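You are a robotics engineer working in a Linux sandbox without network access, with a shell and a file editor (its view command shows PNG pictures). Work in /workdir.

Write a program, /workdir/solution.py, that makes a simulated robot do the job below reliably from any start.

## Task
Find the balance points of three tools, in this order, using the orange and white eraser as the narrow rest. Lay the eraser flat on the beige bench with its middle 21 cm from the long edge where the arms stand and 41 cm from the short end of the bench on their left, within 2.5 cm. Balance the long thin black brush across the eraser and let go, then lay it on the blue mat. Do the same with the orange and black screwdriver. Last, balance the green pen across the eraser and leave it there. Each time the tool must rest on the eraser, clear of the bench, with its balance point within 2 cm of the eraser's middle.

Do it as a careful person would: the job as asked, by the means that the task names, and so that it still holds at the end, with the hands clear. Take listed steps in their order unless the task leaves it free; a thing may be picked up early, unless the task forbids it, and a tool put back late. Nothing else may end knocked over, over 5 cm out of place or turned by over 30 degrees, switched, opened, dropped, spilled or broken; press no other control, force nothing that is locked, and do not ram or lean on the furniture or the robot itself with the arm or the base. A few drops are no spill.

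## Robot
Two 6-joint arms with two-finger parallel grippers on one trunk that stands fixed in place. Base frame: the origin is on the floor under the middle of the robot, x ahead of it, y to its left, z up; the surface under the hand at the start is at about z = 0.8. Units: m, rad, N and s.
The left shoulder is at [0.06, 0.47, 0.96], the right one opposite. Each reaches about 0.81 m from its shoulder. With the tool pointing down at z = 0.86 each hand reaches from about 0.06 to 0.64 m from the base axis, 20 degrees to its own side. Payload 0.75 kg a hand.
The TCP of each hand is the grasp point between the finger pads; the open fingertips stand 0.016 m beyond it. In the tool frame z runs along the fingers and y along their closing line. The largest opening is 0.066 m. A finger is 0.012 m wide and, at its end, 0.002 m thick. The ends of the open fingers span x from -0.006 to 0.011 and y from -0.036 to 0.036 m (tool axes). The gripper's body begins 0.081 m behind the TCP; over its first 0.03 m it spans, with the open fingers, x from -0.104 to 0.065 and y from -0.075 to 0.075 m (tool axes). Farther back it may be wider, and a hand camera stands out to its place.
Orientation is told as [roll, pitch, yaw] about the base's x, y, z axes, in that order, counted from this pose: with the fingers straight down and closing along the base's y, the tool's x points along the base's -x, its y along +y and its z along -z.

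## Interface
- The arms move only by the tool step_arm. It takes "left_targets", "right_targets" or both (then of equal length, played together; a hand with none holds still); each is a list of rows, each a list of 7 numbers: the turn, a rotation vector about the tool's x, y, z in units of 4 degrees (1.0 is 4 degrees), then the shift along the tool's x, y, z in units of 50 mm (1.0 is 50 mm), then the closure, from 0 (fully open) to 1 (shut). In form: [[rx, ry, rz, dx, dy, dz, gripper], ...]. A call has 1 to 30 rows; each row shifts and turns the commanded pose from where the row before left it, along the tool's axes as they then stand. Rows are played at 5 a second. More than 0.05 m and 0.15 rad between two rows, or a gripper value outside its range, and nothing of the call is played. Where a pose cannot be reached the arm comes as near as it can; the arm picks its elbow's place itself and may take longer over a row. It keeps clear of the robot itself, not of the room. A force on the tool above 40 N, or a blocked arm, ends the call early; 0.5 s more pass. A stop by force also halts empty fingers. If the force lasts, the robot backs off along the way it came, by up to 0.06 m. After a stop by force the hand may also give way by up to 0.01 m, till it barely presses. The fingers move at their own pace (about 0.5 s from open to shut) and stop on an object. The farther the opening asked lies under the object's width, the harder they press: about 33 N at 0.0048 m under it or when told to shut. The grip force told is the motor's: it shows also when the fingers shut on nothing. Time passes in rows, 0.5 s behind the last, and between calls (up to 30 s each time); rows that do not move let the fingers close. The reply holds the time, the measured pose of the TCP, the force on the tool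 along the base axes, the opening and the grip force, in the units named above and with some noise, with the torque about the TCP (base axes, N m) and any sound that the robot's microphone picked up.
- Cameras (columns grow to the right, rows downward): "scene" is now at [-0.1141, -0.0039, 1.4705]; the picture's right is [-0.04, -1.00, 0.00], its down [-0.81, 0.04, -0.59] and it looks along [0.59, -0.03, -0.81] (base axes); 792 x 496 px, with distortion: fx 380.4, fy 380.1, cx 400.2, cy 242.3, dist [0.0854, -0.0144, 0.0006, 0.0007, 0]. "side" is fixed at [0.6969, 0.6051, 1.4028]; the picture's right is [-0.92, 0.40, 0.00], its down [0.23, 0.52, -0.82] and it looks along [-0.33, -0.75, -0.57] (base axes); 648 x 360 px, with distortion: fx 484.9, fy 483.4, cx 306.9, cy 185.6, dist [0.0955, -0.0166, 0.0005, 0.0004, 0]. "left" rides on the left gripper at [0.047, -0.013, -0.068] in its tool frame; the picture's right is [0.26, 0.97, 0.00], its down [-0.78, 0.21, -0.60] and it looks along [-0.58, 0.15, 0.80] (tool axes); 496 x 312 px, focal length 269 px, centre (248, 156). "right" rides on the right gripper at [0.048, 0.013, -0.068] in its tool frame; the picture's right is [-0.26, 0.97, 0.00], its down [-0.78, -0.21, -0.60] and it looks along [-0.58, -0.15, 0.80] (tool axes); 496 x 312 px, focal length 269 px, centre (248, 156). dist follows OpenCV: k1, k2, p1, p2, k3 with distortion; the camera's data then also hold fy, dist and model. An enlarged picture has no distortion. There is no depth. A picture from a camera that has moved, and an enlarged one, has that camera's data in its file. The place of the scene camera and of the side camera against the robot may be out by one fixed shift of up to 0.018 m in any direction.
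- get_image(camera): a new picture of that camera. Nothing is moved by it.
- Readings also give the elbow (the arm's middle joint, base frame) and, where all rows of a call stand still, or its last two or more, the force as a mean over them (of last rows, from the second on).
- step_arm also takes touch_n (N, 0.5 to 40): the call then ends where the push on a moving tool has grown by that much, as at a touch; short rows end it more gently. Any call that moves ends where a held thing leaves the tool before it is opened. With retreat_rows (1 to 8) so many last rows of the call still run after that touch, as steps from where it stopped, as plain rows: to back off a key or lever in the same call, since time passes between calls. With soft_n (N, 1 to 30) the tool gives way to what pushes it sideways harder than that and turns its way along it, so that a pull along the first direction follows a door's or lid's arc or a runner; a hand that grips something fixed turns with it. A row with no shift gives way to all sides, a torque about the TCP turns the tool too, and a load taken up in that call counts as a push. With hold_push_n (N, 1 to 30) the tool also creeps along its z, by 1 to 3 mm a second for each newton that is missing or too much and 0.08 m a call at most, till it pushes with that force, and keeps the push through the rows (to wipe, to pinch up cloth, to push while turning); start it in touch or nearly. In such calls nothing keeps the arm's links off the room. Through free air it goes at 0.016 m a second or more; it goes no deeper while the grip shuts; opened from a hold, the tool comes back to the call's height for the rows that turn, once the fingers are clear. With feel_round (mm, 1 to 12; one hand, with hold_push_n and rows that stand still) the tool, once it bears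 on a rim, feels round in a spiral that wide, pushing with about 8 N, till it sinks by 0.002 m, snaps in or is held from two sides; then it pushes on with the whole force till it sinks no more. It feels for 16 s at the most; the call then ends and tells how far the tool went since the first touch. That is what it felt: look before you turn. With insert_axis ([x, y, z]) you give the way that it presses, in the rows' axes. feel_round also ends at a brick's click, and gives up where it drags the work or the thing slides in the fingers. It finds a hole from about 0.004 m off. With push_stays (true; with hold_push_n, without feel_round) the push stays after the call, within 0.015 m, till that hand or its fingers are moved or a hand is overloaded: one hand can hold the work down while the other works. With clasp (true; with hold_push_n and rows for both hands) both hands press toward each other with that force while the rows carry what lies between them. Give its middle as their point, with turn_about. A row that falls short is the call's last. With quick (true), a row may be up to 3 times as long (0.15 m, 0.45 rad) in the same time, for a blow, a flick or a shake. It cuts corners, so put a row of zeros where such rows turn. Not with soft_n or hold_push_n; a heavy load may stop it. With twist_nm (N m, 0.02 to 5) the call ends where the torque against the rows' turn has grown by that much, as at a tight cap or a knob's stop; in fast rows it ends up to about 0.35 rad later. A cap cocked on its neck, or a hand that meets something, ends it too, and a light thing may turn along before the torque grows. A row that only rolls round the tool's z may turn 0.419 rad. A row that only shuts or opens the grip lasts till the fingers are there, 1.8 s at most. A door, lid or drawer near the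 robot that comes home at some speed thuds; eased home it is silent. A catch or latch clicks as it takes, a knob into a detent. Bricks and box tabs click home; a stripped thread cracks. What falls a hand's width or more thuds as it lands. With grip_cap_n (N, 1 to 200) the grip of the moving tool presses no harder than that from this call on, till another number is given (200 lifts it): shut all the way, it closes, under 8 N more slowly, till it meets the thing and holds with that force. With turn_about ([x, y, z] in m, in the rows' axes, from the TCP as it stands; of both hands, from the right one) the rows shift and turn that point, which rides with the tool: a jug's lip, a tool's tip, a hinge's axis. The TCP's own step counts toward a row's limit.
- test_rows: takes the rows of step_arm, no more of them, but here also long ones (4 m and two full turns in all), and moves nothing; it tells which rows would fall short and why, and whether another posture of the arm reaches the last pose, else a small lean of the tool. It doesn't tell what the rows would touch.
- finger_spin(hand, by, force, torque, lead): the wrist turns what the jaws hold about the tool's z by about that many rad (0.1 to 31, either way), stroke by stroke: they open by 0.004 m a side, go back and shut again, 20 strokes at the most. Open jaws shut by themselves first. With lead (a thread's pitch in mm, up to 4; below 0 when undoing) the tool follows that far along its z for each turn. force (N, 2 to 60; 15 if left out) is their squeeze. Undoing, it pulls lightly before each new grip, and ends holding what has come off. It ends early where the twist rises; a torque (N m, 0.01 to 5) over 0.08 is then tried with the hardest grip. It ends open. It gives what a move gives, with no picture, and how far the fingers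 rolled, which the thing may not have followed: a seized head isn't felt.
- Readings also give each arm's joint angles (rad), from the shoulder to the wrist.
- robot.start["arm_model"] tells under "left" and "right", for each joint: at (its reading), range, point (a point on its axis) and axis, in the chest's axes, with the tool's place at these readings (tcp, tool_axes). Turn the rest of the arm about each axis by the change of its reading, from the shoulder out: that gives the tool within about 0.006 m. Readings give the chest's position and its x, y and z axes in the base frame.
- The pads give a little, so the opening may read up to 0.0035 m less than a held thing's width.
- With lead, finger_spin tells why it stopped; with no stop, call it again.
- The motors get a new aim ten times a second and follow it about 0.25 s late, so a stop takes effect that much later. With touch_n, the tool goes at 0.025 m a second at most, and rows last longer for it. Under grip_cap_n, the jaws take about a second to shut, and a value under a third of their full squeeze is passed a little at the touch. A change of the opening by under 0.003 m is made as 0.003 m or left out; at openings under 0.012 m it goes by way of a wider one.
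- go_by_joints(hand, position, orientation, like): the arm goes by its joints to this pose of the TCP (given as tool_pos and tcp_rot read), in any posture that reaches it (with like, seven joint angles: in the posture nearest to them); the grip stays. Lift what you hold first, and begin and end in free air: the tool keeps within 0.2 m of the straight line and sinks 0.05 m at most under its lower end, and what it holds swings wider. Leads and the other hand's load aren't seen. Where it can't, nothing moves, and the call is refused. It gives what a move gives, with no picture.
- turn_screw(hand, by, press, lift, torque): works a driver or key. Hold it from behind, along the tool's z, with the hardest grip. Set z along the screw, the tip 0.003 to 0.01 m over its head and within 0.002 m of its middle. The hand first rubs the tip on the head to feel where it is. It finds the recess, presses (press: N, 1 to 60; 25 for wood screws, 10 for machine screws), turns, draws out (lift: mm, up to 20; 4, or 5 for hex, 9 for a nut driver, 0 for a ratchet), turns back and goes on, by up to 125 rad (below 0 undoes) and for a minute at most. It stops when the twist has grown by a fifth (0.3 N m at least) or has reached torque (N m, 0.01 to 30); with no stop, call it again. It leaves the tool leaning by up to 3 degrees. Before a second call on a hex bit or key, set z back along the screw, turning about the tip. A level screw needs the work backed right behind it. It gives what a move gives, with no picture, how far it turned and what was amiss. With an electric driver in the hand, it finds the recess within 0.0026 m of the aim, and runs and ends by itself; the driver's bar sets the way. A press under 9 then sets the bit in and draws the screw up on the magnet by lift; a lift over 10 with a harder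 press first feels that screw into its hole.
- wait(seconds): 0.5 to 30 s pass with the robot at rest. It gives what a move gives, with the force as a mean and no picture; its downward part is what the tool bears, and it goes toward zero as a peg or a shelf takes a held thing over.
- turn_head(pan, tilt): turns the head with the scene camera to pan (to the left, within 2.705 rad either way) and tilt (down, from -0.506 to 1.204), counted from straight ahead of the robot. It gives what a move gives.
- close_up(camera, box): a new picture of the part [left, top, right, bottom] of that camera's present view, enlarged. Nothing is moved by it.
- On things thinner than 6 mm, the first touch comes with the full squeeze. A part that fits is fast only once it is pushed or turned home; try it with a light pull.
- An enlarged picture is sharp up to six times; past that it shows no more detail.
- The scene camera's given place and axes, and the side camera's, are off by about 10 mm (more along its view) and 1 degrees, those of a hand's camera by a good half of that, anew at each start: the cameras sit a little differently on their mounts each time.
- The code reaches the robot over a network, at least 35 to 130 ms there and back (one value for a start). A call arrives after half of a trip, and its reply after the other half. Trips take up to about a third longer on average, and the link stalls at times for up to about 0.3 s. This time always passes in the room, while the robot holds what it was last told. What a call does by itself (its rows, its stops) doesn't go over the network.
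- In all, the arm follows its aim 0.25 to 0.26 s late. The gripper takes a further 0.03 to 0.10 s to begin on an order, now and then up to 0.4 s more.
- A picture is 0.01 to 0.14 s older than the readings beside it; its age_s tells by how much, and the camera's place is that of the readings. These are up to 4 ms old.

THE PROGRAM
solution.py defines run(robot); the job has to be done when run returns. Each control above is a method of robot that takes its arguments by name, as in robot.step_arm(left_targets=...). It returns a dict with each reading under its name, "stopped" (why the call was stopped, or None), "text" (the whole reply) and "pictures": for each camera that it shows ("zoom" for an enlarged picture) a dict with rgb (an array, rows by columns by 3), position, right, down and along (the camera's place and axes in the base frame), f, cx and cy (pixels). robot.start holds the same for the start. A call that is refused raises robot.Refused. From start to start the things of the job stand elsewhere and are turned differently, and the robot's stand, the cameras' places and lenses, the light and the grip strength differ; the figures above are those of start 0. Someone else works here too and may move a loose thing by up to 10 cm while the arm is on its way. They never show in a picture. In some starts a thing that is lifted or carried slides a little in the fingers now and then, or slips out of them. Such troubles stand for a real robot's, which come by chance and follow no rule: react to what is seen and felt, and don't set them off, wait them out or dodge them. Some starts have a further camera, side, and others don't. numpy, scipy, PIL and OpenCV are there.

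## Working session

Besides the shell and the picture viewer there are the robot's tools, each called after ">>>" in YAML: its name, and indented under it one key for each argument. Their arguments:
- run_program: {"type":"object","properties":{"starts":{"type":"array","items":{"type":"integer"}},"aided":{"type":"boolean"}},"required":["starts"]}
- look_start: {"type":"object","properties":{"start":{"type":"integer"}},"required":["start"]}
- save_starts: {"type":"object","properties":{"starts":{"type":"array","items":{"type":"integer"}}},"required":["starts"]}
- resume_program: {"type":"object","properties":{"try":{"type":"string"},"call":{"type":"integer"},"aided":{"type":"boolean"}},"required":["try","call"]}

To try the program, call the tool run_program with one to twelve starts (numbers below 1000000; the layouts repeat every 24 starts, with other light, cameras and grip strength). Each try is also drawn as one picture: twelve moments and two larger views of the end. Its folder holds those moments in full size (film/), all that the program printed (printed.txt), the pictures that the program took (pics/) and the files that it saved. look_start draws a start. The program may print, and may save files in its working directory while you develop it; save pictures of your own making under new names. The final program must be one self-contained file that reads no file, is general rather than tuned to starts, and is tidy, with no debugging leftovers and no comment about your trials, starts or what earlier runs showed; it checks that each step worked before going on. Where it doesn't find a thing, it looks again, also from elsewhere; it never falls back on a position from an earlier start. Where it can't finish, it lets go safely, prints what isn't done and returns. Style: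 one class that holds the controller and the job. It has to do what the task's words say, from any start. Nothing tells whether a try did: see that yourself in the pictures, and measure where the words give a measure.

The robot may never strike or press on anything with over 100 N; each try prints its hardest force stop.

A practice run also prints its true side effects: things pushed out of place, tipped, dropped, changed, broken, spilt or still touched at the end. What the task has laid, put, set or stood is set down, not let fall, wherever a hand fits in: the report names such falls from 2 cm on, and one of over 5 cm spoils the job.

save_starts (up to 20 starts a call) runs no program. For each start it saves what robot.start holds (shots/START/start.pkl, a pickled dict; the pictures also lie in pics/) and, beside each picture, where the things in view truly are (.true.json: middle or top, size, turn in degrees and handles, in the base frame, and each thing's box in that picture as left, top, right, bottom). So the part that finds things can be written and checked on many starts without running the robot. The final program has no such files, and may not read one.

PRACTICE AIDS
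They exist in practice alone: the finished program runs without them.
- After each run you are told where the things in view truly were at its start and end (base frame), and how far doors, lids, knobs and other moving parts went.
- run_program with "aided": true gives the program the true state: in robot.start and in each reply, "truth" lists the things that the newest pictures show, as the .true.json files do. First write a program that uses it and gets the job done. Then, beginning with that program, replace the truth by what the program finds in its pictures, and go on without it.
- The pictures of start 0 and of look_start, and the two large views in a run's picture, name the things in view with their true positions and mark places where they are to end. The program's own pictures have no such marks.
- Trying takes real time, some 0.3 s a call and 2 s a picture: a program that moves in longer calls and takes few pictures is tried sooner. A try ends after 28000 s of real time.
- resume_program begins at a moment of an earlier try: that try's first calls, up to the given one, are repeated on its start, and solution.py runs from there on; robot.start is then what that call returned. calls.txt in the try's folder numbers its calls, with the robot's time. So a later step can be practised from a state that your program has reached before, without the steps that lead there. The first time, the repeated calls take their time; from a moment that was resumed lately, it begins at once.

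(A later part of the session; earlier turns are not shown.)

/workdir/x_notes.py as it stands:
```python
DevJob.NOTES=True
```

```bash
cd /workdir && cat src/c_est.py src/d_see.py
```

```text
class BalanceJob:
    """The controller and the job."""

    def __init__(self, robot):
        self.robot = robot
        self.reading = robot.start
        self.overview = robot.start["pictures"]["scene"]
        self.arms = {hand: arm_sizes(robot.start, hand) for hand in HANDS}
        self.angles = {hand: self.read_angles(hand) for hand in HANDS}
        self.aims = dict(self.angles)
        self.closures = dict.fromkeys(HANDS, 0.0)
        self.parked = set()
        self.mounts = {hand: inverse(self.read_pose(hand)) @ camera_frame(robot.start["pictures"][hand])
                       for hand in HANDS}
        self.finger_fits = dict.fromkeys(HANDS, 0)
        self.solids = {name: solid(name) for name in THINGS}
        self.clouds = {name: cloud(self.solids[name], 0.004) for name in LOOSE}
        self.clouds["hand"] = cloud(HAND_BODY[:3], 0.012)
        self.clutter = np.zeros((0, 3))
        self.balance_points = dict(BALANCE_GUESS)
        self.balanced = set()
        keys = ["scene", "flaw", *THINGS, *itertools.product(HANDS, ("joints", "slack", "mount"))]
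        self.blocks = {key: slice(6 * i, 6 * i + 6) for i, key in enumerate(keys)}
        self.state = np.zeros(6 * len(keys))
        self.spread = np.zeros((len(self.state),) * 2)
        self.anchors = {}
        self.holder = {}
        self.forget("scene", SCENE_ERROR)
        for hand in HANDS:
            self.forget((hand, "joints"), JOINT_ERROR)
            self.forget((hand, "slack"), SLACK_ERROR)
            self.forget((hand, "mount"), MOUNT_ERROR)

    # ---------------------------------------------------------------- the filter

    def forget(self, key, errors):
        block = self.blocks[key]
        self.state[block] = 0
        self.spread[block, :] = self.spread[:, block] = 0
        self.spread[block, block] = np.diag(np.square(errors))

    def loosen(self, key, errors):
        block = self.blocks[key]
        self.spread[block, block] += np.diag(np.square(errors))

    def assume(self, name, pose, errors, hand=None):
        """Take a thing to be at this pose, lying free or riding in a hand."""
        self.holder[name] = hand
        self.anchors[name] = inverse(self.pose(hand)) @ pose if hand else pose
        self.forget(name, errors)

    def belief(self):
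        return self.state.copy(), self.spread.copy(), dict(self.anchors)

    def believe(self, belief):
        self.state, self.spread, self.anchors = belief

    def take_reading(self, reply):
        """Keep a reply's readings; an arm's slack changes the more, the farther it has moved."""
        self.reading = reply
        for hand in HANDS:
            before, self.angles[hand] = self.angles[hand], self.read_angles(hand)
            kept = np.exp(-np.abs(self.angles[hand] - before).sum() / 1.5)
            block = self.blocks[hand, "slack"]
            self.state[block] *= kept
            self.spread[block, :] *= kept
            self.spread[:, block] *= kept
            self.loosen((hand, "slack"), SLACK_ERROR * np.sqrt(1 - kept ** 2))

    def opening(self, hand):
        return self.reading[hand + "_grip_width"]

    def read_pose(self, hand):
        rotation = Rotation.from_euler("xyz", self.reading[hand + "_tcp_rot"]).as_matrix()
        return frame(rotation @ DOWN, self.reading[hand + "_tool_pos"])

    def read_angles(self, hand):
        return backward(self.arms[hand], self.read_pose(hand)[None])[0]

    def pose(self, name, state=None):
        """Where a thing or a hand truly is; a hand's reading is corrected for joint offsets and slack."""
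        state = self.state if state is None else state
        if name in HANDS:
            pose = forward(self.arms[name], self.angles[name] + state[self.blocks[name, "joints"]])
            slack = state[self.blocks[name, "slack"]]
            return frame(turn(slack[3:]) @ pose[:3, :3], pose[:3, 3] + slack[:3])
        pose = self.anchors[name] @ nudge(state[self.blocks[name]])
        return self.pose(self.holder[name], state) @ pose if self.holder[name] else pose

    def camera_pose(self, view, state=None):
        state = self.state if state is None else state
        if view.camera in HANDS:
            mount = self.mounts[view.camera] @ nudge(state[self.blocks[view.camera, "mount"]])
            return self.pose(view.camera, state) @ mount
        return view.told @ nudge(state[self.blocks["scene"]])

    def pieces(self, name):
        return fingers(self.opening(name), DARK) if name in HANDS else self.solids[name]

    def fit(self, view, name, hidden, seed=None, reaches=(12, 8, 5, 3)):
        """Fit a model's edges to the picture by an iterated Kalman update, without keeping it."""
        self.forget("flaw", FLAW_ERROR)
        arms = {view.camera, name, self.holder.get(name)}
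        active = np.r_[tuple(block for key, block in self.blocks.items()
                             if key in (view.camera, name, "flaw") or key[0] in arms)]

        def relative(state):
            flaw = nudge(state[self.blocks["flaw"]])
            return inverse(self.camera_pose(view, state)) @ self.pose(name, state) @ flaw

        state, unit = self.state, 1e-5 * np.eye(len(self.state))
        link = np.zeros((6, len(state)))
        pose = relative(state) if seed is None else inverse(self.camera_pose(view)) @ seed
        for reach in reaches:
            edges = match_edges(view, pose, self.pieces(name), hidden, reach)
            if len(edges.points) < 12:
                return None
            misses, _, noise = edge_errors(view.lens, pose, edges)
            pose = relative(state)
            for i in active:
                link[:, i] = difference(inverse(pose) @ relative(state + unit[i])) / 1e-5
            prior = link @ self.spread @ link.T
            for _ in range(2):
                weights = min(1, 30 / len(misses)) / (noise ** 2 + (3 * misses / reach) ** 2)
                misses, slopes, _ = edge_errors(view.lens, pose, edges)
                weighted = slopes.T * weights - np.outer(slopes.T @ weights, weights) / (weights.sum() + 10)
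                information = weighted @ slopes
                gain = self.spread @ link.T @ np.linalg.inv(np.eye(6) + information @ prior)
                state = self.state + gain @ (weighted @ misses + information @ link @ (state - self.state))
                pose = relative(state)
                misses, _, noise = edge_errors(view.lens, pose, edges)
        change = link @ (state - self.state)
        surprise = change @ np.linalg.solve(prior, change)
        matched = int((np.abs(misses) < 2.5 * noise).sum())
        self.dev_fit(view, name, hidden, pose, edges, matched, surprise)  #DEV
        if matched < max(25, 0.5 * edges.sought) or surprise > 45:
            return None
        spread = self.spread - gain @ information @ link @ self.spread
        return SimpleNamespace(belief=(state, (spread + spread.T) / 2, dict(self.anchors)),
                               share=matched / edges.sought, merit=1.5 * matched - 0.5 * edges.sought)

    # ---------------------------------------------------------------- seeing

    def make_view(self, camera, picture):
        rgb = np.float32(picture["rgb"])
        lens = SimpleNamespace(f=picture["f"], centre=np.array([picture["cx"], picture["cy"]]) - 0.5)
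        view = SimpleNamespace(camera=camera, rgb=rgb, lens=lens, told=camera_frame(picture))
        on_bench = np.zeros(rgb.shape[:2], np.uint8)
        bench = self.pose("bench") if "bench" in self.anchors else lying((0.3, 0.2, BENCH_Z), 0)
        paint(on_bench, lens, inverse(self.camera_pose(view)) @ bench, self.solids["bench"])
        view.shares = colour_shares(rgb, on_bench > 0)
        return view

    def hand_view(self, hand, picture=None):
        """A picture from a hand's camera; the fingers in the first ones show how it sits on its mount."""
        view = self.make_view(hand, picture or self.robot.get_image(camera=hand)["pictures"][hand])
        if self.finger_fits[hand] < 3 and self.opening(hand) > 0.035:
            reaches = (5, 3) if self.finger_fits[hand] else (40, 30, 20, 10, 5, 3)
            fit = self.fit(view, hand, self.cover(view, [], 0), reaches=reaches)
            if fit and fit.share > 0.75:
                self.believe(fit.belief)
                self.finger_fits[hand] += 1
        return view

    def scene_view(self, place, half_width):
        """An enlarged picture from the head's camera, centred on a place as far as its view allows."""
        whole = self.overview
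        seen = apply(inverse(camera_frame(whole) @ nudge(self.state[self.blocks["scene"]])), place)
        ray = seen[:2] / seen[2]
        middle = (whole["cx"], whole["cy"]) + whole["f"] * ray * (1 + whole.get("dist", [0])[0] * ray @ ray)
        size = np.array(whole["rgb"].shape[1::-1])
        half = size * min(whole["f"] * half_width / seen[2] / size[0], 0.5)
        middle = np.clip(middle, half, size - half)
        part = [int(edge) for edge in (*(middle - half), *(middle + half))]
        return self.make_view("scene", self.robot.close_up(camera="scene", box=part)["pictures"]["zoom"])

    def limbs(self, hand):
        """The hand's body, forearm and upper arm as convex pieces in the tool frame."""
        arm = self.arms[hand]
        elbow, shoulder = apply(inverse(self.pose(hand)), [self.reading[hand + "_elbow"], arm.shoulder])
        cube = box(*[(-0.035, 0.035)] * 3)
        return HAND_BODY + [(np.vstack([cube + elbow, cube + end]), HIDDEN) for end in ((0, 0, -arm.last), shoulder)]

    def cover(self, view, names, margin):
        """The pixels that these hands and things take up."""
        canvas = np.full(view.rgb.shape[:2], EMPTY, np.uint8)
        to_camera = inverse(self.camera_pose(view))
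        for name in names:
            pieces = self.pieces(name) + (self.limbs(name) if name in HANDS and name != view.camera else [])
            paint(canvas, view.lens, to_camera @ self.pose(name), pieces, margin)
        return canvas != EMPTY

    def hidden(self, view, name):
        """The pixels where something else is in front of a thing."""
        height = self.pose(name)[2, 3] if name in self.anchors else BENCH_Z
        higher = [other for other in self.others(name) if self.pose(other)[2, 3] > height]
        return self.cover(view, [*HANDS, *higher], 3)

    def others(self, name):
        return [other for other in LOOSE if other != name and other in self.anchors]

    def assume_resting(self, name, pose):
        """Take a thing to lie here: flat on the bench, unless something may be under it."""
        flat = lying((*pose[:2, 3], BENCH_Z + AXIS_HEIGHT[name]), heading_of(pose))
        if name == "mat":
            self.assume(name, flat, FLAT_ERROR)
        elif any(self.gap(name, flat, other) < 0.002 for other in self.others(name)):
            self.assume(name, flat if name == "eraser" else raised(flat, 0.01), LEANING_ERROR)
        elif "mat" in self.anchors and self.mat_inset(apply(flat, spine(name))).max() > -0.01:
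            self.assume(name, raised(flat, 0.0025), np.maximum(LYING_ERROR, LEANING_ERROR / 6))
        else:
            self.assume(name, flat, LYING_ERROR)

    def confirm(self, view, names):
        """Learn from those things that the picture shows where they are expected."""
        for name in names:
            fit = self.fit(view, name, self.hidden(view, name), reaches=(8, 4, 3)) if name in self.anchors else None
            if fit and fit.share > 0.7:
                self.believe(fit.belief)

    def locate(self, view, name):
        """Find a thing in a picture, where it is expected or else near there; tell whether it shows."""
        hidden, hand = self.hidden(view, name), self.holder[name]
        fits = [self.fit(view, name, hidden)]
        if not fits[0] or fits[0].share < 0.93:
            extent, headings = (0.06, [0]) if hand else (0.13, np.radians(np.arange(0, 360, 4)))
            score, seed = search(view, self.camera_pose(view), self.pieces(name), hidden, self.pose(name),
                                 (extent, extent), headings)
            self.dev(f"   search {name} {score:.2f} {difference(inverse(self.pose(name)) @ seed).round(3)}")  #DEV
            if score > 0.2:
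                fits.append(self.fit(view, name, hidden, seed))
                before = self.belief()
                if hand:
                    self.loosen(name, 8 * SLIDE_ERROR)
                else:
                    self.assume_resting(name, seed)
                fits.append(self.fit(view, name, hidden, seed, (20, 12, 8, 5, 3)) if hand or score > 0.35 else None)
                self.believe(before)
        merits = [fit.merit * trust if fit else 0 for fit, trust in zip(fits, (1, 0.95, 0.85))]
        self.dev(f"   locate {name} {np.round(merits)}")  #DEV
        if max(merits) > 0:
            self.believe(fits[np.argmax(merits)].belief)
        return max(merits) > 0

    def look(self, camera, *names):
        """Take a picture of these things; return the names of those that it shows."""
        if camera in HANDS:
            view = self.hand_view(camera)
        else:
            view = self.scene_view(self.pose(names[0])[:3, 3], 0.26 if "mat" in names else 0.16)
        found = [name for name in names if self.locate(view, name)]
        if found:
            self.confirm(view, [name for name in THINGS if name not in names and not self.holder.get(name)])
        return found

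    def find_bench(self, view):
        """Find the beige top's near left corner."""
        xs, ys = np.arange(0.1, 0.7, 0.003), np.arange(0.8, -0.3, -0.003)
        pixels = from_above(view, self.camera_pose(view), box(xs, ys, (BENCH_Z,)).reshape(len(xs), len(ys), 3))
        beige = sample(view.shares[BEIGE], pixels) * in_sight(self.cover(view, HANDS, 3), pixels) > 0.5
        beige = cv2.morphologyEx(np.uint8(beige), cv2.MORPH_OPEN, np.ones((5, 5), np.uint8))
        count, labels, stats, _ = cv2.connectedComponentsWithStats(beige)
        if count < 2:
            return
        top = labels == 1 + np.argmax(stats[1:, cv2.CC_STAT_AREA])
        front = np.percentile(xs[top.argmax(axis=0)[top.any(axis=0)]], 30)
        left = np.percentile(ys[top.argmax(axis=1)[top.any(axis=1)]], 70)
        self.assume("bench", lying((front, left, BENCH_Z), 0), FLAT_ERROR)
        corner = self.scene_view((front + 0.12, left - 0.15, BENCH_Z), 0.3)
        fit = self.fit(corner, "bench", self.hidden(corner, "bench"), reaches=(24, 12, 6, 3))
        if fit and fit.share > 0.65:
            self.believe(fit.belief)
        else:
            del self.anchors["bench"]

    def find(self, name, views):
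        """Seek a thing over the whole bench, and check the likeliest places in a closer picture."""
        middle = lying((0.5, -0.05, BENCH_Z + AXIS_HEIGHT[name]), 0)
        finds = [(*search(view, self.camera_pose(view), self.pieces(name), self.hidden(view, name), middle,
                          (0.36, 0.62), np.radians(np.arange(0, 180 if name == "mat" else 360, 4))), view)
                 for view in views]
        for score, pose, view in sorted(finds, key=lambda find: -find[0]):
            self.dev(f"   find {name} {score:.2f} {pose[:2, 3].round(3)}")  #DEV
            if score > 0.35:
                self.assume_resting(name, pose)
                if self.look("scene", name) or (view.camera in HANDS and self.locate(view, name)):
                    return
                del self.anchors[name]

    def map_clutter(self, views):
        """Note where the bench is covered by things that aren't the job's."""
        xs, ys = np.arange(0.015, 0.65, 0.005), -np.arange(0.015, 1.15, 0.005)
        places = apply(self.pose("bench"), box(xs, ys, (0,))).reshape(len(xs), len(ys), 3)
        covered = np.zeros(places.shape[:2], bool)
        for view in views:
            pixels = from_above(view, self.camera_pose(view), places)
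            known = self.cover(view, [*HANDS, *(name for name in self.anchors if name != "bench")], 4)
            covered |= (1 - sample(view.shares[BEIGE], pixels)) * in_sight(known, pixels) > 0.7
        covered = cv2.morphologyEx(np.uint8(covered), cv2.MORPH_OPEN, np.ones((5, 5), np.uint8)) > 0
        feet = places[::2, ::2][covered[::2, ::2]]
        self.clutter = np.vstack([feet + (0, 0, height) for height in np.linspace(0, CLUTTER_HEIGHT, 8)])

    def turn_head(self, pan, tilt):
        if np.abs(np.subtract(self.reading["head pan, tilt"], (pan, tilt))).max() > 0.02:
            self.take_reading(self.robot.turn_head(pan=pan, tilt=tilt))
            self.take_reading(self.robot.wait(seconds=0.5))
            self.overview = self.robot.get_image(camera="scene")["pictures"]["scene"]
            self.loosen("scene", SCENE_ERROR / 3)

    def missing(self):
        return [name for name in ("bench", "screwdriver", "pen", "brush", "eraser", "mat") if name not in self.anchors]

    def survey(self):
        """With the arms out of the way, find everything; what doesn't show is sought from elsewhere."""
        for hand in HANDS:
            self.park(hand)
        self.turn_head(*HEAD_POSES[0])
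        for name in THINGS[:0:-1]:
            if name in self.anchors and not self.look("scene", name):
                del self.anchors[name]
        for head_pose in HEAD_POSES:
            if self.missing():
                self.turn_head(*head_pose)
                self.scan_with_head()
        self.turn_head(*HEAD_POSES[0])
        for hand in HANDS:
            if self.missing() and "bench" in self.anchors:
                self.scan_with_hand(hand)
        if self.missing():
            raise Setback("can't find the " + " or the ".join(self.missing()))

    def scan_with_head(self):
        views = [self.scene_view((0.47, y, BENCH_Z), 0.46) for y in (0.17, -0.27)]
        if "bench" not in self.anchors:
            self.find_bench(views[0])
        if "bench" in self.anchors:
            for name in self.missing():
                self.find(name, views)
            for view in views:
                self.confirm(view, ["bench"])
            self.map_clutter(views)

    def scan_with_hand(self, hand):
        side = np.sign(self.arms[hand].shoulder[1])
        for x, y, heading in ((0.27, 0.35, 0), (0.27, 0.15, 0), (0.45, 0.3, 0.8)):
            if self.missing():
                self.move(hand, lying((x, side * y, 1.02), -side * heading) @ frame(DOWN))
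                view = self.hand_view(hand)
                for name in self.missing():
                    self.find(name, [view])
        self.park(hand)
```

```bash
cd /workdir && cat src/e_move.py src/f_plan.py
```

```text
    # ---------------------------------------------------------------- moving

    def play(self, hand, steps):
        """Play steps of the commanded pose (shift and turn in the tool's axes) as rows."""
        rows = [[*map(float, step[3:] / np.radians(4)), *map(float, step[:3] / 0.05), self.closures[hand]]
                for step in steps]
        for first in range(0, len(rows), 30):
            targets = {hand + "_targets": rows[first:first + 30]}
            self.take_reading(self.robot.step_arm(grip_cap_n=GRIP_FORCE, **targets))
            if self.reading["stopped"]:
                self.aims[hand] = self.angles[hand]
                raise Setback(f"the {hand} arm stopped: {self.reading['stopped']}")

    def aim(self, hand, postures):
        """Lead the commanded pose through these joint angles."""
        arm, steps = self.arms[hand], []
        poses = [forward(arm, angles) for angles in (self.aims[hand], *postures)]
        for before, after in zip(poses, poses[1:]):
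            whole = difference(inverse(before) @ after)
            count = int(max(np.linalg.norm(whole[:3]) / 0.048, np.linalg.norm(whole[3:]) / 0.145)) + 1
            steps += [difference(inverse(nudge(whole * i / count)) @ nudge(whole * (i + 1) / count))
                      for i in range(count)]
        self.parked.discard(hand)
        self.play(hand, steps + [np.zeros(6)])
        low, high = friction_band(arm, self.angles[hand])
        self.aims[hand] = np.clip(postures[-1], self.angles[hand] - high - 0.03, self.angles[hand] - low + 0.03)

    def move(self, hand, goal, pace=0.03):
        """Move the tool straight to a true pose, leading each joint by what friction holds it back."""
        arm = self.arms[hand]
        postures = np.unwrap(backward(arm, straight_path(arm, self.pose(hand), goal, pace)), axis=0)
        postures += self.angles[hand] - postures[0]
        lag, commands = self.angles[hand] - self.aims[hand], []
        for before, after in zip(postures, postures[1:]):
            low, high = friction_band(arm, after)
            if len(postures) == 2:
                low, high = np.minimum(low, lag), np.maximum(high, lag)
            lag = lag + (np.where(after > before, low, high) - lag) * ramp(np.abs(after - before), 0.001, 0.003)
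            commands.append(after - lag)
        self.aim(hand, commands)

    def settle(self, hand, goal, tolerance=0.0015):
        """Move gently to a pose, and correct what is left of the way."""
        for _ in range(5):
            error = difference(inverse(self.pose(hand)) @ goal)
            if np.linalg.norm(error[:3]) < tolerance and np.linalg.norm(error[3:]) < 8 * tolerance:
                break
            self.move(hand, goal, 0.008)

    def relax(self, hand):
        """Ease the commands off, so that friction alone holds the arm where it is."""
        low, high = friction_band(self.arms[hand], self.angles[hand])
        self.aim(hand, [self.angles[hand] - (low + high) / 2])

    def touch_down(self, hand, goal):
        """Lower the tool through a pose till it is held up, and take the load off again."""
        self.settle(hand, raised(goal, 0.004))
        shortfall = 0
        for _ in range(8):
            height = self.pose(hand)[2, 3] - goal[2, 3] - 0.0025
            self.move(hand, raised(goal, height))
            missed = self.pose(hand)[2, 3] - goal[2, 3] - height
            shortfall = shortfall + missed if missed > 0.001 else 0
            if shortfall > 0.0035 or height < -0.007:
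                break
        self.relax(hand)

    def set_opening(self, hand, width):
        closure = float(np.clip(1 - width / FULL_OPENING, 0, 1))
        if closure != self.closures[hand]:
            self.closures[hand] = closure
            self.play(hand, np.zeros((3, 6)))

    def hover_pose(self, hand, pose, back):
        """A pose well above this one and back toward the camera's side, within easy reach."""
        arm = self.arms[hand]
        pose = frame(None, back * np.cross((0, 0, 1), pose[:3, 1]) + (0, 0, BENCH_Z + 0.12 - pose[2, 3])) @ pose
        wrist = pose[:3, 3] - arm.last * pose[:3, 2] - arm.shoulder
        radius = np.hypot(*wrist[:2])
        pose[:2, 3] += wrist[:2] * (np.clip(radius, 0.2, 0.52) / radius - 1)
        return pose

    def withdraw(self, hand):
        """Lift the empty hand straight out from among the things, to where it overlooks them."""
        pose = self.pose(hand)
        if pose[2, 3] < BENCH_Z + 0.1:
            self.move(hand, raised(pose, 0.04), 0.01)
            self.move(hand, self.hover_pose(hand, pose, 0))
            self.move(hand, self.hover_pose(hand, pose, 0.05))
        self.set_opening(hand, FULL_OPENING)

    def park(self, hand):
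        if hand not in self.parked:
            self.withdraw(hand)
            self.move(hand, frame(DOWN, PARKING[hand]))
            self.parked.add(hand)

    # ---------------------------------------------------------------- planning

    def spot(self):
        """The eraser's wanted pose, with its length across the bench."""
        return self.pose("bench") @ frame(None, (SPOT_FROM_FRONT - RAIL_WIDTH, -SPOT_FROM_LEFT, AXIS_HEIGHT["eraser"]))

    def mat_inset(self, points):
        """How far points lie inside the mat's edges."""
        return (np.array(MAT_SIZE[:2]) / 2 - np.abs(apply(inverse(self.pose("mat")), points)[..., :2])).min(axis=-1)

    def spot_distance(self, points, half_length):
        """How far points lie from the strip that the eraser and a tool across it take up."""
        beyond = np.abs(apply(inverse(self.spot()), points)[..., :2]) - (0.031, half_length)
        return np.linalg.norm(np.maximum(beyond, 0), axis=-1)

    def gap(self, name, poses, other):
        """The gap, seen from above, between a thing at these poses and another where it lies."""
        axis = apply(self.pose(other), spine(other))[:, :2]
        distances = cKDTree(axis).query(apply(poses, spine(name))[..., :2])[0]
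        return distances.min(axis=-1) - (WIDTH[name] + WIDTH[other]) / 2

    def crowding(self, name, poses):
        """The cost of laying a thing at these poses for its nearness to everything else."""
        gaps = [self.gap(name, poses, other) for other in self.others(name)]
        distances = cKDTree(self.clutter).query(apply(poses, spine(name)), distance_upper_bound=0.07)[0]
        gap = np.min(gaps + [distances.min(axis=1) - WIDTH[name] / 2], axis=0)
        return np.where(gap > 0.008, 4 * ramp(gap, 0.04, 0.008) ** 2, np.inf)

    def spot_goals(self, name):
        turns = np.radians([0, 15, -15])
        poses = np.array([self.spot() @ lying((0, 0, 0), angle + flip) for flip in (0, np.pi) for angle in turns])
        return SimpleNamespace(support="bench", poses=poses, costs=np.tile(6 * np.abs(turns), 2))

    def balance_goals(self, name):
        eraser = self.pose("eraser")
        above = (*eraser[:2, 3], BENCH_Z + 2 * AXIS_HEIGHT["eraser"] + AXIS_HEIGHT[name])
        poses = np.array([lying(above, heading_of(eraser) + angle) @ frame(None, (-self.balance_points[name], 0, 0))
                          for angle in (np.pi / 2, -np.pi / 2)])
        gap = np.min([self.gap(name, poses, other) for other in TOOLS if other != name], axis=0)
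        return SimpleNamespace(support="eraser", poses=poses, costs=3 * ramp(gap, 0.02, 0))

    def mat_goals(self, name):
        """Poses on the mat; the brush leaves the screwdriver's best place free."""
        places = box(np.arange(-0.1, 0.101, 0.01), np.arange(-0.07, 0.071, 0.01), (0.0015 + AXIS_HEIGHT[name],))
        poses = self.pose("mat") @ np.array([lying(place, heading) for place in places
                                             for heading in np.radians(np.arange(0, 360, 15))])
        points = apply(poses, spine(name))
        inset = self.mat_inset(points).min(axis=1) - WIDTH[name] / 4
        costs = self.crowding(name, poses) + 3 * ramp(inset, 0.025, 0) ** 2 + 250 * np.maximum(-inset, 0)
        if name == "brush" and "screwdriver" not in self.balanced:
            later = self.mat_goals("screwdriver")
            best = np.argmin(np.min([self.laying_costs(grasp, later) for grasp in self.grasps("screwdriver")], axis=0))
            distances = cKDTree(apply(later.poses[best], spine("screwdriver"))).query(points)[0].min(axis=1)
            costs = costs + 5 * ramp(distances, 0.055, 0.035)
        return SimpleNamespace(support="mat", poses=poses, costs=costs)

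    def free_goals(self, name):
        """Poses on the bare bench, away from its edges and from the eraser's spot."""
        places = box(np.arange(0.03, 0.36, 0.025), -np.arange(0.06, 0.85, 0.03), (AXIS_HEIGHT[name],))
        poses = np.array([lying(place, heading) for place in places for heading in np.radians(np.arange(0, 360, 30))])
        margin = (apply(poses, spine(name))[..., :2] * (1, -1)).min(axis=(1, 2))
        poses, margin = self.pose("bench") @ poses[margin > 0], margin[margin > 0]
        points = apply(poses, spine(name))
        free = (self.spot_distance(points, 0.1).min(axis=1) > 0.035) & (self.mat_inset(points).max(axis=1) < -0.02)
        costs = self.crowding(name, poses[free]) + ramp(margin[free], 0.04, 0)
        return SimpleNamespace(support="bench", poses=poses[free], costs=costs)

    def relay_goals(self, name, goals):
        """Free poses, each with the cost of taking the thing on from there to a goal."""
        relays = self.free_goals(name)
        relays.costs += np.min([strain(self.arms[grasp.hand], relays.poses @ grasp.pose)
                                + self.laying_costs(grasp, goals).min() for grasp in self.grasps(name)], axis=0)
        return relays

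    def grasps(self, name):
        """Ways to hold a thing by its sides: the tool's pose in the thing's frame, and a cost."""
        balance, depth = self.balance_points[name], min(AXIS_HEIGHT[name], 0.009)
        tips = corners_of(fingers(0, DARK))
        for way, tilt in itertools.product((1, -1), np.radians([0, 10, 18, 25, 31, 36, 40])):
            rotation = turn([0, 0, (way < 0) * np.pi]) @ turn([0, -tilt, 0]) @ DOWN
            height = -depth - (tips @ rotation[2]).min()
            for along in np.unique(np.clip(balance - way * np.array([-0.024, 0, 0.024, 0.05]), *GRIP_STRETCH[name])):
                pose = frame(rotation, (along - rotation[0] @ (0.003, 0, 0.011), 0, height))
                ahead = way * (balance - along)
                cost = (tilt / 0.35) ** 2 + ((ahead - 0.008) / (0.02 if name == "screwdriver" else 0.03)) ** 2
                for hand in HANDS:
                    yield SimpleNamespace(hand=hand, pose=pose, cost=cost)

    def laying_costs(self, grasp, goals):
        arm = self.arms[grasp.hand]
        wrists = apply(goals.poses, [grasp.pose[:3, 3] - arm.last * grasp.pose[:3, 2]])[:, 0]
        near = np.isfinite(goals.costs) & (np.linalg.norm(wrists - arm.shoulder, axis=1) < arm.upper + arm.fore)
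        costs = np.full(len(near), np.inf)
        if near.any():
            costs[near] = grasp.cost + goals.costs[near] + strain(arm, goals.poses[near] @ grasp.pose)
        return costs

    def obstacles(self, name):
        """What the hand must keep off while it handles a thing."""
        things = np.vstack([apply(self.pose(other), self.clouds[other]) for other in self.others(name)])
        everything = np.vstack([things, self.clutter])
        return SimpleNamespace(things=cKDTree(things), clutter=cKDTree(self.clutter),
                               plan=cKDTree(everything[:, :2]), heights=everything[:, 2])

    def room(self, name, pose, obstacles):
        """The cost of having the hand open round a thing at this pose, and the opening to use."""
        choices = []
        for spare, cost in ((0.028, 0), (0.02, 0.3), (0.012, 1.5)):
            opening = WIDTH[name] + spare
            if opening not in self.clouds:
                pieces = fingers(opening, DARK)
                self.clouds[opening] = np.vstack([cloud(pieces[::4], 0.004), cloud(pieces, 0.012), self.clouds["hand"]])
            points = apply(pose, self.clouds[opening])
            points = points[points[:, 2] < BENCH_Z + CLUTTER_HEIGHT + 0.02]
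            to_things, to_clutter = (tree.query(points, distance_upper_bound=0.02)[0].min()
                                     for tree in (obstacles.things, obstacles.clutter))
            choices.append((cost + 10 * ramp(to_things, 0.009, 0.001) ** 2 + 20 * ramp(to_clutter, 0.02, 0.004) ** 2,
                            opening))
            if choices[-1][0] < cost + 0.2:
                break
        return min(choices)

    def carry_height(self, name, grasp, start, end, obstacles):
        """How high a thing's underside must ride over the bench; infinite if the arm can't follow."""
        arm = self.arms[grasp.hand]
        path = straight_path(arm, start, end, 0.015)
        if len(path) > 4 and not np.isfinite(strain(arm, path[2:-2])).all():
            return np.inf
        swept = apply(path @ inverse(grasp.pose), spine(name)).reshape(-1, 3)[:, :2]
        under = cKDTree(swept).query(obstacles.plan.data, distance_upper_bound=WIDTH[name] / 2 + 0.012)[0]
        return np.max(obstacles.heights[np.isfinite(under)], initial=BENCH_Z + 0.004) - BENCH_Z + 0.014

    def plan(self, name, goals, grasps):
        """The cheapest way to take a thing to one of the goals, or None."""
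        obstacles, lies = self.obstacles(name), unrolled(self.pose(name))
        detours = 2 * np.linalg.norm(apply(goals.poses, spine(name)) - apply(lies, spine(name)), axis=2).max(axis=1)
        candidates = []
        for grasp in grasps:
            start = lies @ grasp.pose
            cost = 0 if self.holder[name] else strain(self.arms[grasp.hand], start[None])[0]
            if np.isfinite(cost):
                crowded, opening = self.room(name, start, obstacles)
                costs = cost + crowded + detours + self.laying_costs(grasp, goals)
                candidates += [SimpleNamespace(cost=costs[i], grasp=grasp, opening=opening, goal=goals.poses[i])
                               for i in np.argsort(costs)[:40] if np.isfinite(costs[i])]
        best, least = None, np.inf
        for plan in sorted(candidates, key=lambda plan: plan.cost)[:200]:
            if plan.cost < least:
                end = plan.goal @ plan.grasp.pose
                height = self.carry_height(name, plan.grasp, lies @ plan.grasp.pose, end, obstacles)
                plan.cost += self.room(name, end, obstacles)[0] + (max(height - 0.027, 0) / 0.015) ** 2
                if plan.cost < least:
                    best, least = plan, plan.cost
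                    best.support, best.on_support = goals.support, inverse(self.pose(goals.support)) @ plan.goal
        return best
```

```bash
cd /workdir && cat src/g_job.py src/z_dev.py src/x_notes.py
```

```text
    # ---------------------------------------------------------------- handling

    def underside(self, name):
        """How high a thing's or a hand's lowest point is over the bench."""
        return apply(self.pose(name), corners_of(self.pieces(name)))[:, 2].min() - BENCH_Z

    def pick(self, name, plan):
        """Close in on a thing, looking at each stage, and grip it."""
        hand = plan.grasp.hand
        self.park(HANDS[hand == "left"])
        planned = apply(self.pose(name), spine(name))

        def target():
            return unrolled(self.pose(name)) @ plan.grasp.pose

        def check(allowed):
            if not self.look(hand, name):
                raise Setback(f"the {name} isn't where it was")
            return np.abs(apply(self.pose(name), spine(name)) - planned).max() < allowed

        self.move(hand, self.hover_pose(hand, target(), 0.05))
        if not check(0.012):
            return False
        self.move(hand, raised(target(), 0.055), 0.02)
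        self.set_opening(hand, plan.opening)
        for height in (2 * AXIS_HEIGHT[name] + 0.008, 0.005):
            if not check(0.02):
                self.withdraw(hand)
                return False
            self.settle(hand, raised(target(), height))
        if apply(target(), corners_of(self.pieces(hand)))[:, 2].min() < BENCH_Z + 0.0045:
            self.touch_down(hand, target())
        else:
            self.settle(hand, raised(target(), -0.001), 0.001)
        self.dev_note("pre-grip", hand, name)  #DEV
        in_hand = difference(plan.grasp.pose @ inverse(self.pose(hand)) @ self.pose(name)) * (1, 0, 1, 0, 1, 0)
        self.set_opening(hand, 0)
        self.jostle(name)
        self.assume(name, self.pose(hand) @ inverse(plan.grasp.pose) @ nudge(in_hand), HELD_ERROR, hand)
        self.dev_note("gripped", hand, name)  #DEV
        self.check_grip(name)
        self.move(hand, raised(self.pose(hand), 0.016), 0.006)
        self.check_hold(name)
        return True

    def jostle(self, name):
        """Allow for the things next to this one having been brushed."""
        for other in self.others(name):
            if self.gap(name, self.pose(name), other) < 0.03:
                self.loosen(other, JOSTLE_ERROR)

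    def check_grip(self, name):
        if self.opening(self.holder[name]) < 0.003:
            raise Setback(f"the {name} isn't in the fingers")

    def check_hold(self, name, *also):
        """See how a thing sits in the fingers, and where these other things are; return those that show."""
        self.check_grip(name)
        self.loosen(name, SLIDE_ERROR)
        found = self.look(self.holder[name], name, *also) + self.look("scene", name, *also)
        if name not in found:
            raise Setback(f"the {name} doesn't show in the fingers")
        return found

    def present_grasp(self, name):
        """How a thing is held now, leaving out any roll about its own axis."""
        hand = self.holder[name]
        pose = inverse(self.pose(name)) @ self.pose(hand)
        roll = np.arctan(pose[2, 1] / pose[1, 1])
        return SimpleNamespace(hand=hand, pose=frame(turn([-roll, 0, 0])) @ pose, cost=0)

    def carry(self, name, goal):
        """Carry a held thing low over whatever is in the way, to above its goal."""
        grasp = self.present_grasp(name)
        end = goal @ grasp.pose
        height = self.carry_height(name, grasp, self.pose(grasp.hand), end, self.obstacles(name))
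        if not np.isfinite(height):
            raise Setback(f"the {name} can't be carried as it is held")
        for pose, pace in ((self.pose(name), 0.008), (goal, 0.016)):
            level = lying((*pose[:2, 3], BENCH_Z + AXIS_HEIGHT[name] + height), heading_of(pose))
            self.move(grasp.hand, level @ grasp.pose, pace)

    def lay(self, name, plan):
        """Carry a held thing to its goal, line it up by sight, set it down and let go."""
        hand = self.holder[name]
        watched = [] if plan.support == "bench" else [plan.support]

        def target():
            goal = self.pose(plan.support) @ plan.on_support
            if np.linalg.norm(goal[:2, 3] - plan.goal[:2, 3]) > 0.015:
                raise Setback(f"the {plan.support} has moved")
            return lying((*goal[:2, 3], plan.goal[2, 3]), heading_of(goal)) @ self.present_grasp(name).pose

        self.carry(name, plan.goal)
        found = self.check_hold(name, *watched)
        if plan.support == "eraser":
            self.settle(hand, raised(target(), 0.006))
            if "eraser" not in found + self.check_hold(name, "eraser"):
                raise Setback("the eraser isn't where it was")
            self.settle(hand, raised(target(), 0.003))
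            self.dev_note("over", hand, name)  #DEV
            for _ in range(3):
                if self.pose(hand)[2, 3] > target()[2, 3] + 0.0005:
                    self.move(hand, target())
            self.relax(hand)
        else:
            self.touch_down(hand, target())
        self.check_grip(name)
        self.dev_note("set", hand, name)  #DEV
        self.let_go(name)

    def let_go(self, name):
        hand = self.holder[name]
        opening = self.room(name, self.pose(hand), self.obstacles(name))[1]
        self.jostle(name)
        self.assume_resting(name, self.pose(name))
        self.set_opening(hand, max(self.opening(hand) + 0.006, 0.014))
        self.dev_note("loosed", hand, name)  #DEV
        self.set_opening(hand, opening)
        self.dev_note("opened", hand, name)  #DEV
        self.withdraw(hand)

    def bring(self, name, make_goals):
        """Take a thing to one of its goals, by way of a free place if no single grip serves."""
        relayed = False
        for _ in range(6):
            goals, grasps = make_goals(name), list(self.grasps(name))
            plan = direct = self.plan(name, goals, grasps)
            if not direct or (direct.cost > 7 and not relayed):
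                relay = self.plan(name, self.relay_goals(name, goals), grasps)
                if relay and (not direct or relay.cost + 4 < direct.cost):
                    plan = relay
            if not plan:
                raise Setback(f"the {name} or its place is out of reach")
            if self.pick(name, plan):
                self.lay(name, plan)
                self.take_reading(self.robot.wait(seconds=3 if plan.support == "eraser" else 0.5))
                names = [name, "eraser"] if plan.support == "eraser" else [name]
                if name not in self.look(plan.grasp.hand, *names) + self.look("scene", *names):
                    raise Setback(f"the {name} isn't where it was laid")
                if plan is direct:
                    return
                relayed = True
        raise Setback(f"the {name} hasn't got to its place")

    def free_hands(self):
        """Set down whatever is still held, at the nearest free place or else right below."""
        for name in LOOSE:
            hand = self.holder.get(name)
            if not hand:
                continue
            try:
                self.check_hold(name)
                plan = self.plan(name, self.free_goals(name), [self.present_grasp(name)])
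                if plan:
                    self.lay(name, plan)
            except Setback as setback:
                print(f"Setback: {setback}.")
            if self.holder[name]:
                if self.opening(hand) > 0.003:
                    self.touch_down(hand, raised(self.pose(hand), -min(self.underside(name), self.underside(hand))))
                self.let_go(name)

    # ---------------------------------------------------------------- the job

    def eraser_in_place(self):
        return np.linalg.norm(self.pose("eraser")[:2, 3] - self.spot()[:2, 3]) < 0.014

    def on_mat(self, name):
        return self.mat_inset(self.pose(name)[:3, 3]) > 0.018

    def rests_balanced(self, name):
        point = apply(self.pose(name), (self.balance_points[name], 0, 0))
        return self.underside(name) > 0.005 and np.linalg.norm(point[:2] - self.pose("eraser")[:2, 3]) < 0.016

    def balance(self, name):
        """Lay a tool across the eraser; if it tips, its balance point lies toward the low end."""
        self.bring(name, self.balance_goals)
        if self.rests_balanced(name):
            self.balanced.add(name)
            print(f"The {name} balances {1000 * self.balance_points[name]:+.0f} mm from its middle toward its tip.")
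        elif abs(self.pose(name)[2, 0]) > 0.06:
            self.balance_points[name] -= 0.008 * np.sign(self.pose(name)[2, 0])
            print(f"The {name} tipped; trying a point nearer its low end.")

    def next_step(self):
        """What to do next as things now lie: a function and its arguments, or None when all is done."""
        for name in TOOLS[:2]:
            if name in self.balanced and not self.on_mat(name):
                return self.bring, name, self.mat_goals
        due = next((name for name in TOOLS[:2] if name not in self.balanced), "pen")
        in_place = self.eraser_in_place()
        if in_place and due in self.balanced and self.rests_balanced(due):
            return None
        for name in TOOLS:
            distance = self.spot_distance(apply(self.pose(name), spine(name)), 0.011 if name == due else 0.075).min()
            on_eraser = self.gap(name, self.pose(name), "eraser") < -0.008
            if (distance < WIDTH[name] / 2 + 0.016 or on_eraser) and (name != due or not in_place):
                return self.bring, name, self.free_goals
        return (self.balance, due) if in_place else (self.bring, "eraser", self.spot_goals)

    def undone(self):
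        """The parts of the job that aren't done, in words."""
        if self.missing():
            return [f"the {name} isn't found" for name in self.missing()]
        parts = [f"the {name} hasn't been balanced" for name in TOOLS[:2] if name not in self.balanced]
        parts += [f"the {name} isn't on the mat" for name in TOOLS[:2] if not self.on_mat(name)]
        parts += [] if self.eraser_in_place() else ["the eraser isn't at its spot"]
        return parts + ([] if self.rests_balanced("pen") else ["the pen isn't balanced"])

    def run(self):
        for hand in HANDS:
            self.hand_view(hand, self.robot.start["pictures"][hand])
        unsure, setbacks = True, 0
        for _ in range(MAX_STEPS):
            try:
                if unsure or not self.next_step():
                    self.free_hands()
                    self.survey()
                    unsure = False
                step = self.next_step()
                if not step:
                    print("Done: the brush and the screwdriver lie on the mat, and the pen is balanced.")
                    return
                step[0](*step[1:])
                setbacks = 0
            except (Setback, self.robot.Refused) as setback:
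                print(f"Setback: {setback}.")
                unsure, setbacks = True, setbacks + 1
                if setbacks > 5:
                    break
        try:
            self.free_hands()
            for hand in HANDS:
                self.park(hand)
        except (Setback, self.robot.Refused) as setback:
            print(f"Setback: {setback}.")
        print("Not done: " + "; ".join(self.undone()) + ".")


def run(robot):
    BalanceJob(robot).run()


# ---- development wrapper
import os, time, pickle, traceback
np.set_printoptions(precision=1, suppress=True, linewidth=220)
UU = np.r_[[1000] * 3, [57.3] * 3]
class Spy:
    def __init__(s, r):
        s._r = r; s.start = r.start; s.Refused = r.Refused; s.truth = {}; s.n = 0; s.upd(r.start)
    def upd(s, r):
        for t in r.get('truth', []) or []:
            if 'centre' in t: s.truth[t['name'].split()[-1]] = dict(t, n=s.n)
            elif t['name'] == 'test bench': s.truth['bench'] = dict(centre=[0.255, t['top'][1] + .86, .8], yaw=0, tilt=0, n=s.n)
        return r
    def __getattr__(s, k):
        def f(**a):
            s.n += 1
            return s.upd(getattr(s._r, k)(**a))
        return f
class DevJob(BalanceJob):
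    NOTES = False
    def __init__(s, r):
        s.f = open('dev.txt', 'w', buffering=1); s.im = None; os.makedirs('ov', exist_ok=True); super().__init__(Spy(r))
    def dev(s, t): print(f"[{s.robot.n:3d} {s.reading['time']:5.0f}] {t}", file=s.f)
    def make_view(s, camera, picture):
        v = super().make_view(camera, picture); v.n = s.robot.n; v.k = 1.6 if camera in HANDS else 1
        v.im = cv2.resize(np.uint8(v.rgb[..., ::-1]), None, fx=v.k, fy=v.k)
        c, _ = cv2.findContours(np.uint8(s.cover(v, HANDS, 0)), cv2.RETR_LIST, cv2.CHAIN_APPROX_NONE)
        cv2.drawContours(v.im, [np.int32(k * v.k) for k in c], -1, (255, 0, 255), 1)
        cv2.putText(v.im, f'{v.n} {camera}', (5, 25), 0, .8, (0, 0, 255), 2); s.flush(v)
        return v
    def flush(s, v): cv2.imwrite(f'ov_{v.n:03d}_{v.camera}.jpg', v.im)
    def dev_fit(s, v, name, hidden, pose, edges, matched, surprise):
        s.dev(f"      fit {v.camera} {name} {matched}/{edges.sought} m{surprise:.0f}")
        ok = matched >= max(25, .5 * edges.sought) and surprise <= 45
        for p in edge_points(v.lens, pose, s.pieces(name), hidden)[1]:
            cv2.circle(v.im, tuple(int(x) for x in ((p + .5) * v.k - .5) * 16), 14, (255, 255, 0) if ok else (0, 0, 255), -1, cv2.LINE_AA, 4)
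        s.flush(v)
    def where(s, n):
        p = s.pose(n); t = s.robot.truth.get(n)
        o = f"{n} {p[:3, 3] * 1000} h{np.degrees(heading_of(p)):.1f} p{np.degrees(np.arcsin(p[2, 0])):.1f}"
        if t: o += f" ERR {(p[:3, 3] - t['centre']) * 1000} h{np.degrees(wrap(heading_of(p) - np.radians(t.get('yaw', 0)))):.1f} tilt {t.get('tilt')} {t.get('foot_top_z')}" + ('' if t['n'] == s.robot.n else ' (old)')
        if s.holder.get(n): q = inverse(s.pose(s.holder[n])) @ p; o += f" inhand {q[:3, 3] * 1000} {q[1:3, 0] * 57.3}"
        return o
    def look(s, camera, *names):
        r = super().look(camera, *names)
        for n in names: s.dev(f"  look {camera} {'' if n in r else 'MISSED '}{s.where(n)}")
        return r
    def dev_note(s, tag, hand, name):
        if s.NOTES and s.robot.truth: s.make_view(hand, s.robot.get_image(camera=hand)['pictures'][hand])
        T = s.robot.truth
        s.dev(f" {tag} {hand} w{s.opening(hand) * 1000:.1f} g{s.reading[hand + '_grip_force']} tips {s.underside(hand) * 1000:.1f} F{s.reading[hand + '_force']} {s.where(name)}" + (f" TRUE {T[name]['centre']} {T[name].get('yaw')} eraser {T['eraser']['centre']} {T['eraser'].get('yaw')}" if s.NOTES and T else ''))
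    def move(s, hand, goal, pace=0.03):
        d = (goal[:3, 3] - s.pose(hand)[:3, 3]) * 1000
        super().move(hand, goal, pace); p = s.pose(hand)
        s.dev(f"    move {hand} by {d} err {(p[:3, 3] - goal[:3, 3]) * 1000} {difference(inverse(goal) @ p)[3:] * 57.3} tips {s.underside(hand) * 1000:.1f} F{s.reading[hand + '_force']} lag {(s.angles[hand] - s.aims[hand]) * 1000} w{s.opening(hand) * 1000:.1f}")
    def take_reading(s, r):
        super().take_reading(r)
        x = [l for l in r['text'].split('\n') if not l.startswith(('left', 'right', 'time', 'chest', 'head', 'truth'))]
        if r['stopped'] or x: s.dev(f"!! {r['stopped']} {str(x)[:300]}")
    def plan(s, name, goals, grasps):
        t = time.process_time(); p = super().plan(name, goals, grasps)
        if p: g = p.grasp.pose; s.dev(f"plan {name}->{goals.support} cost {p.cost:.1f} {p.grasp.hand} at {g[:3, 3] * 1000} way {-np.sign(g[0, 0])} tilt {np.degrees(np.arccos(-g[2, 2])):.0f} open {p.opening * 1000:.0f} goal {p.goal[:3, 3] * 1000} h{np.degrees(heading_of(p.goal)):.0f} q {backward(s.arms[p.grasp.hand], np.array([s.pose(name) @ g, p.goal @ g]))[:, 2:].round(2).tolist()} ({time.process_time() - t:.1f}s)")
        else: s.dev(f"plan {name}->{goals.support} none")
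        return p
    def survey(s):
        s.dev('SURVEY'); super().survey(); s.dev('  ' + s.where('bench'))
    def balance(s, name):
        super().balance(name); T = s.robot.truth
        e = apply(inverse(s.pose(name)), s.pose('eraser')[:3, 3]) * 1000
        o = f"BAL {name} {name in s.balanced} under {s.underside(name) * 1000:.1f} pitch {np.degrees(np.arcsin(s.pose(name)[2, 0])):.1f} eraser at {e[:2]}"
        if T: o += f" true {(apply(inverse(lying(T[name]['centre'], np.radians(T[name].get('yaw', 0)))), T['eraser']['centre']) * 1000)[:2]} tilt {T[name].get('tilt')} {T[name]['foot_top_z']}"
        s.dev(o); print(o)
def run(robot):
    J = DevJob(robot)
    try: J.run()
    finally:
        for h in HANDS: J.dev(f"{h} joints {J.state[J.blocks[h, 'joints']] * 57.3} mount {J.state[J.blocks[h, 'mount']] * UU}")
        J.dev(f"cpu {time.process_time():.0f}")cat: src/x_notes.py: No such file or directory
```

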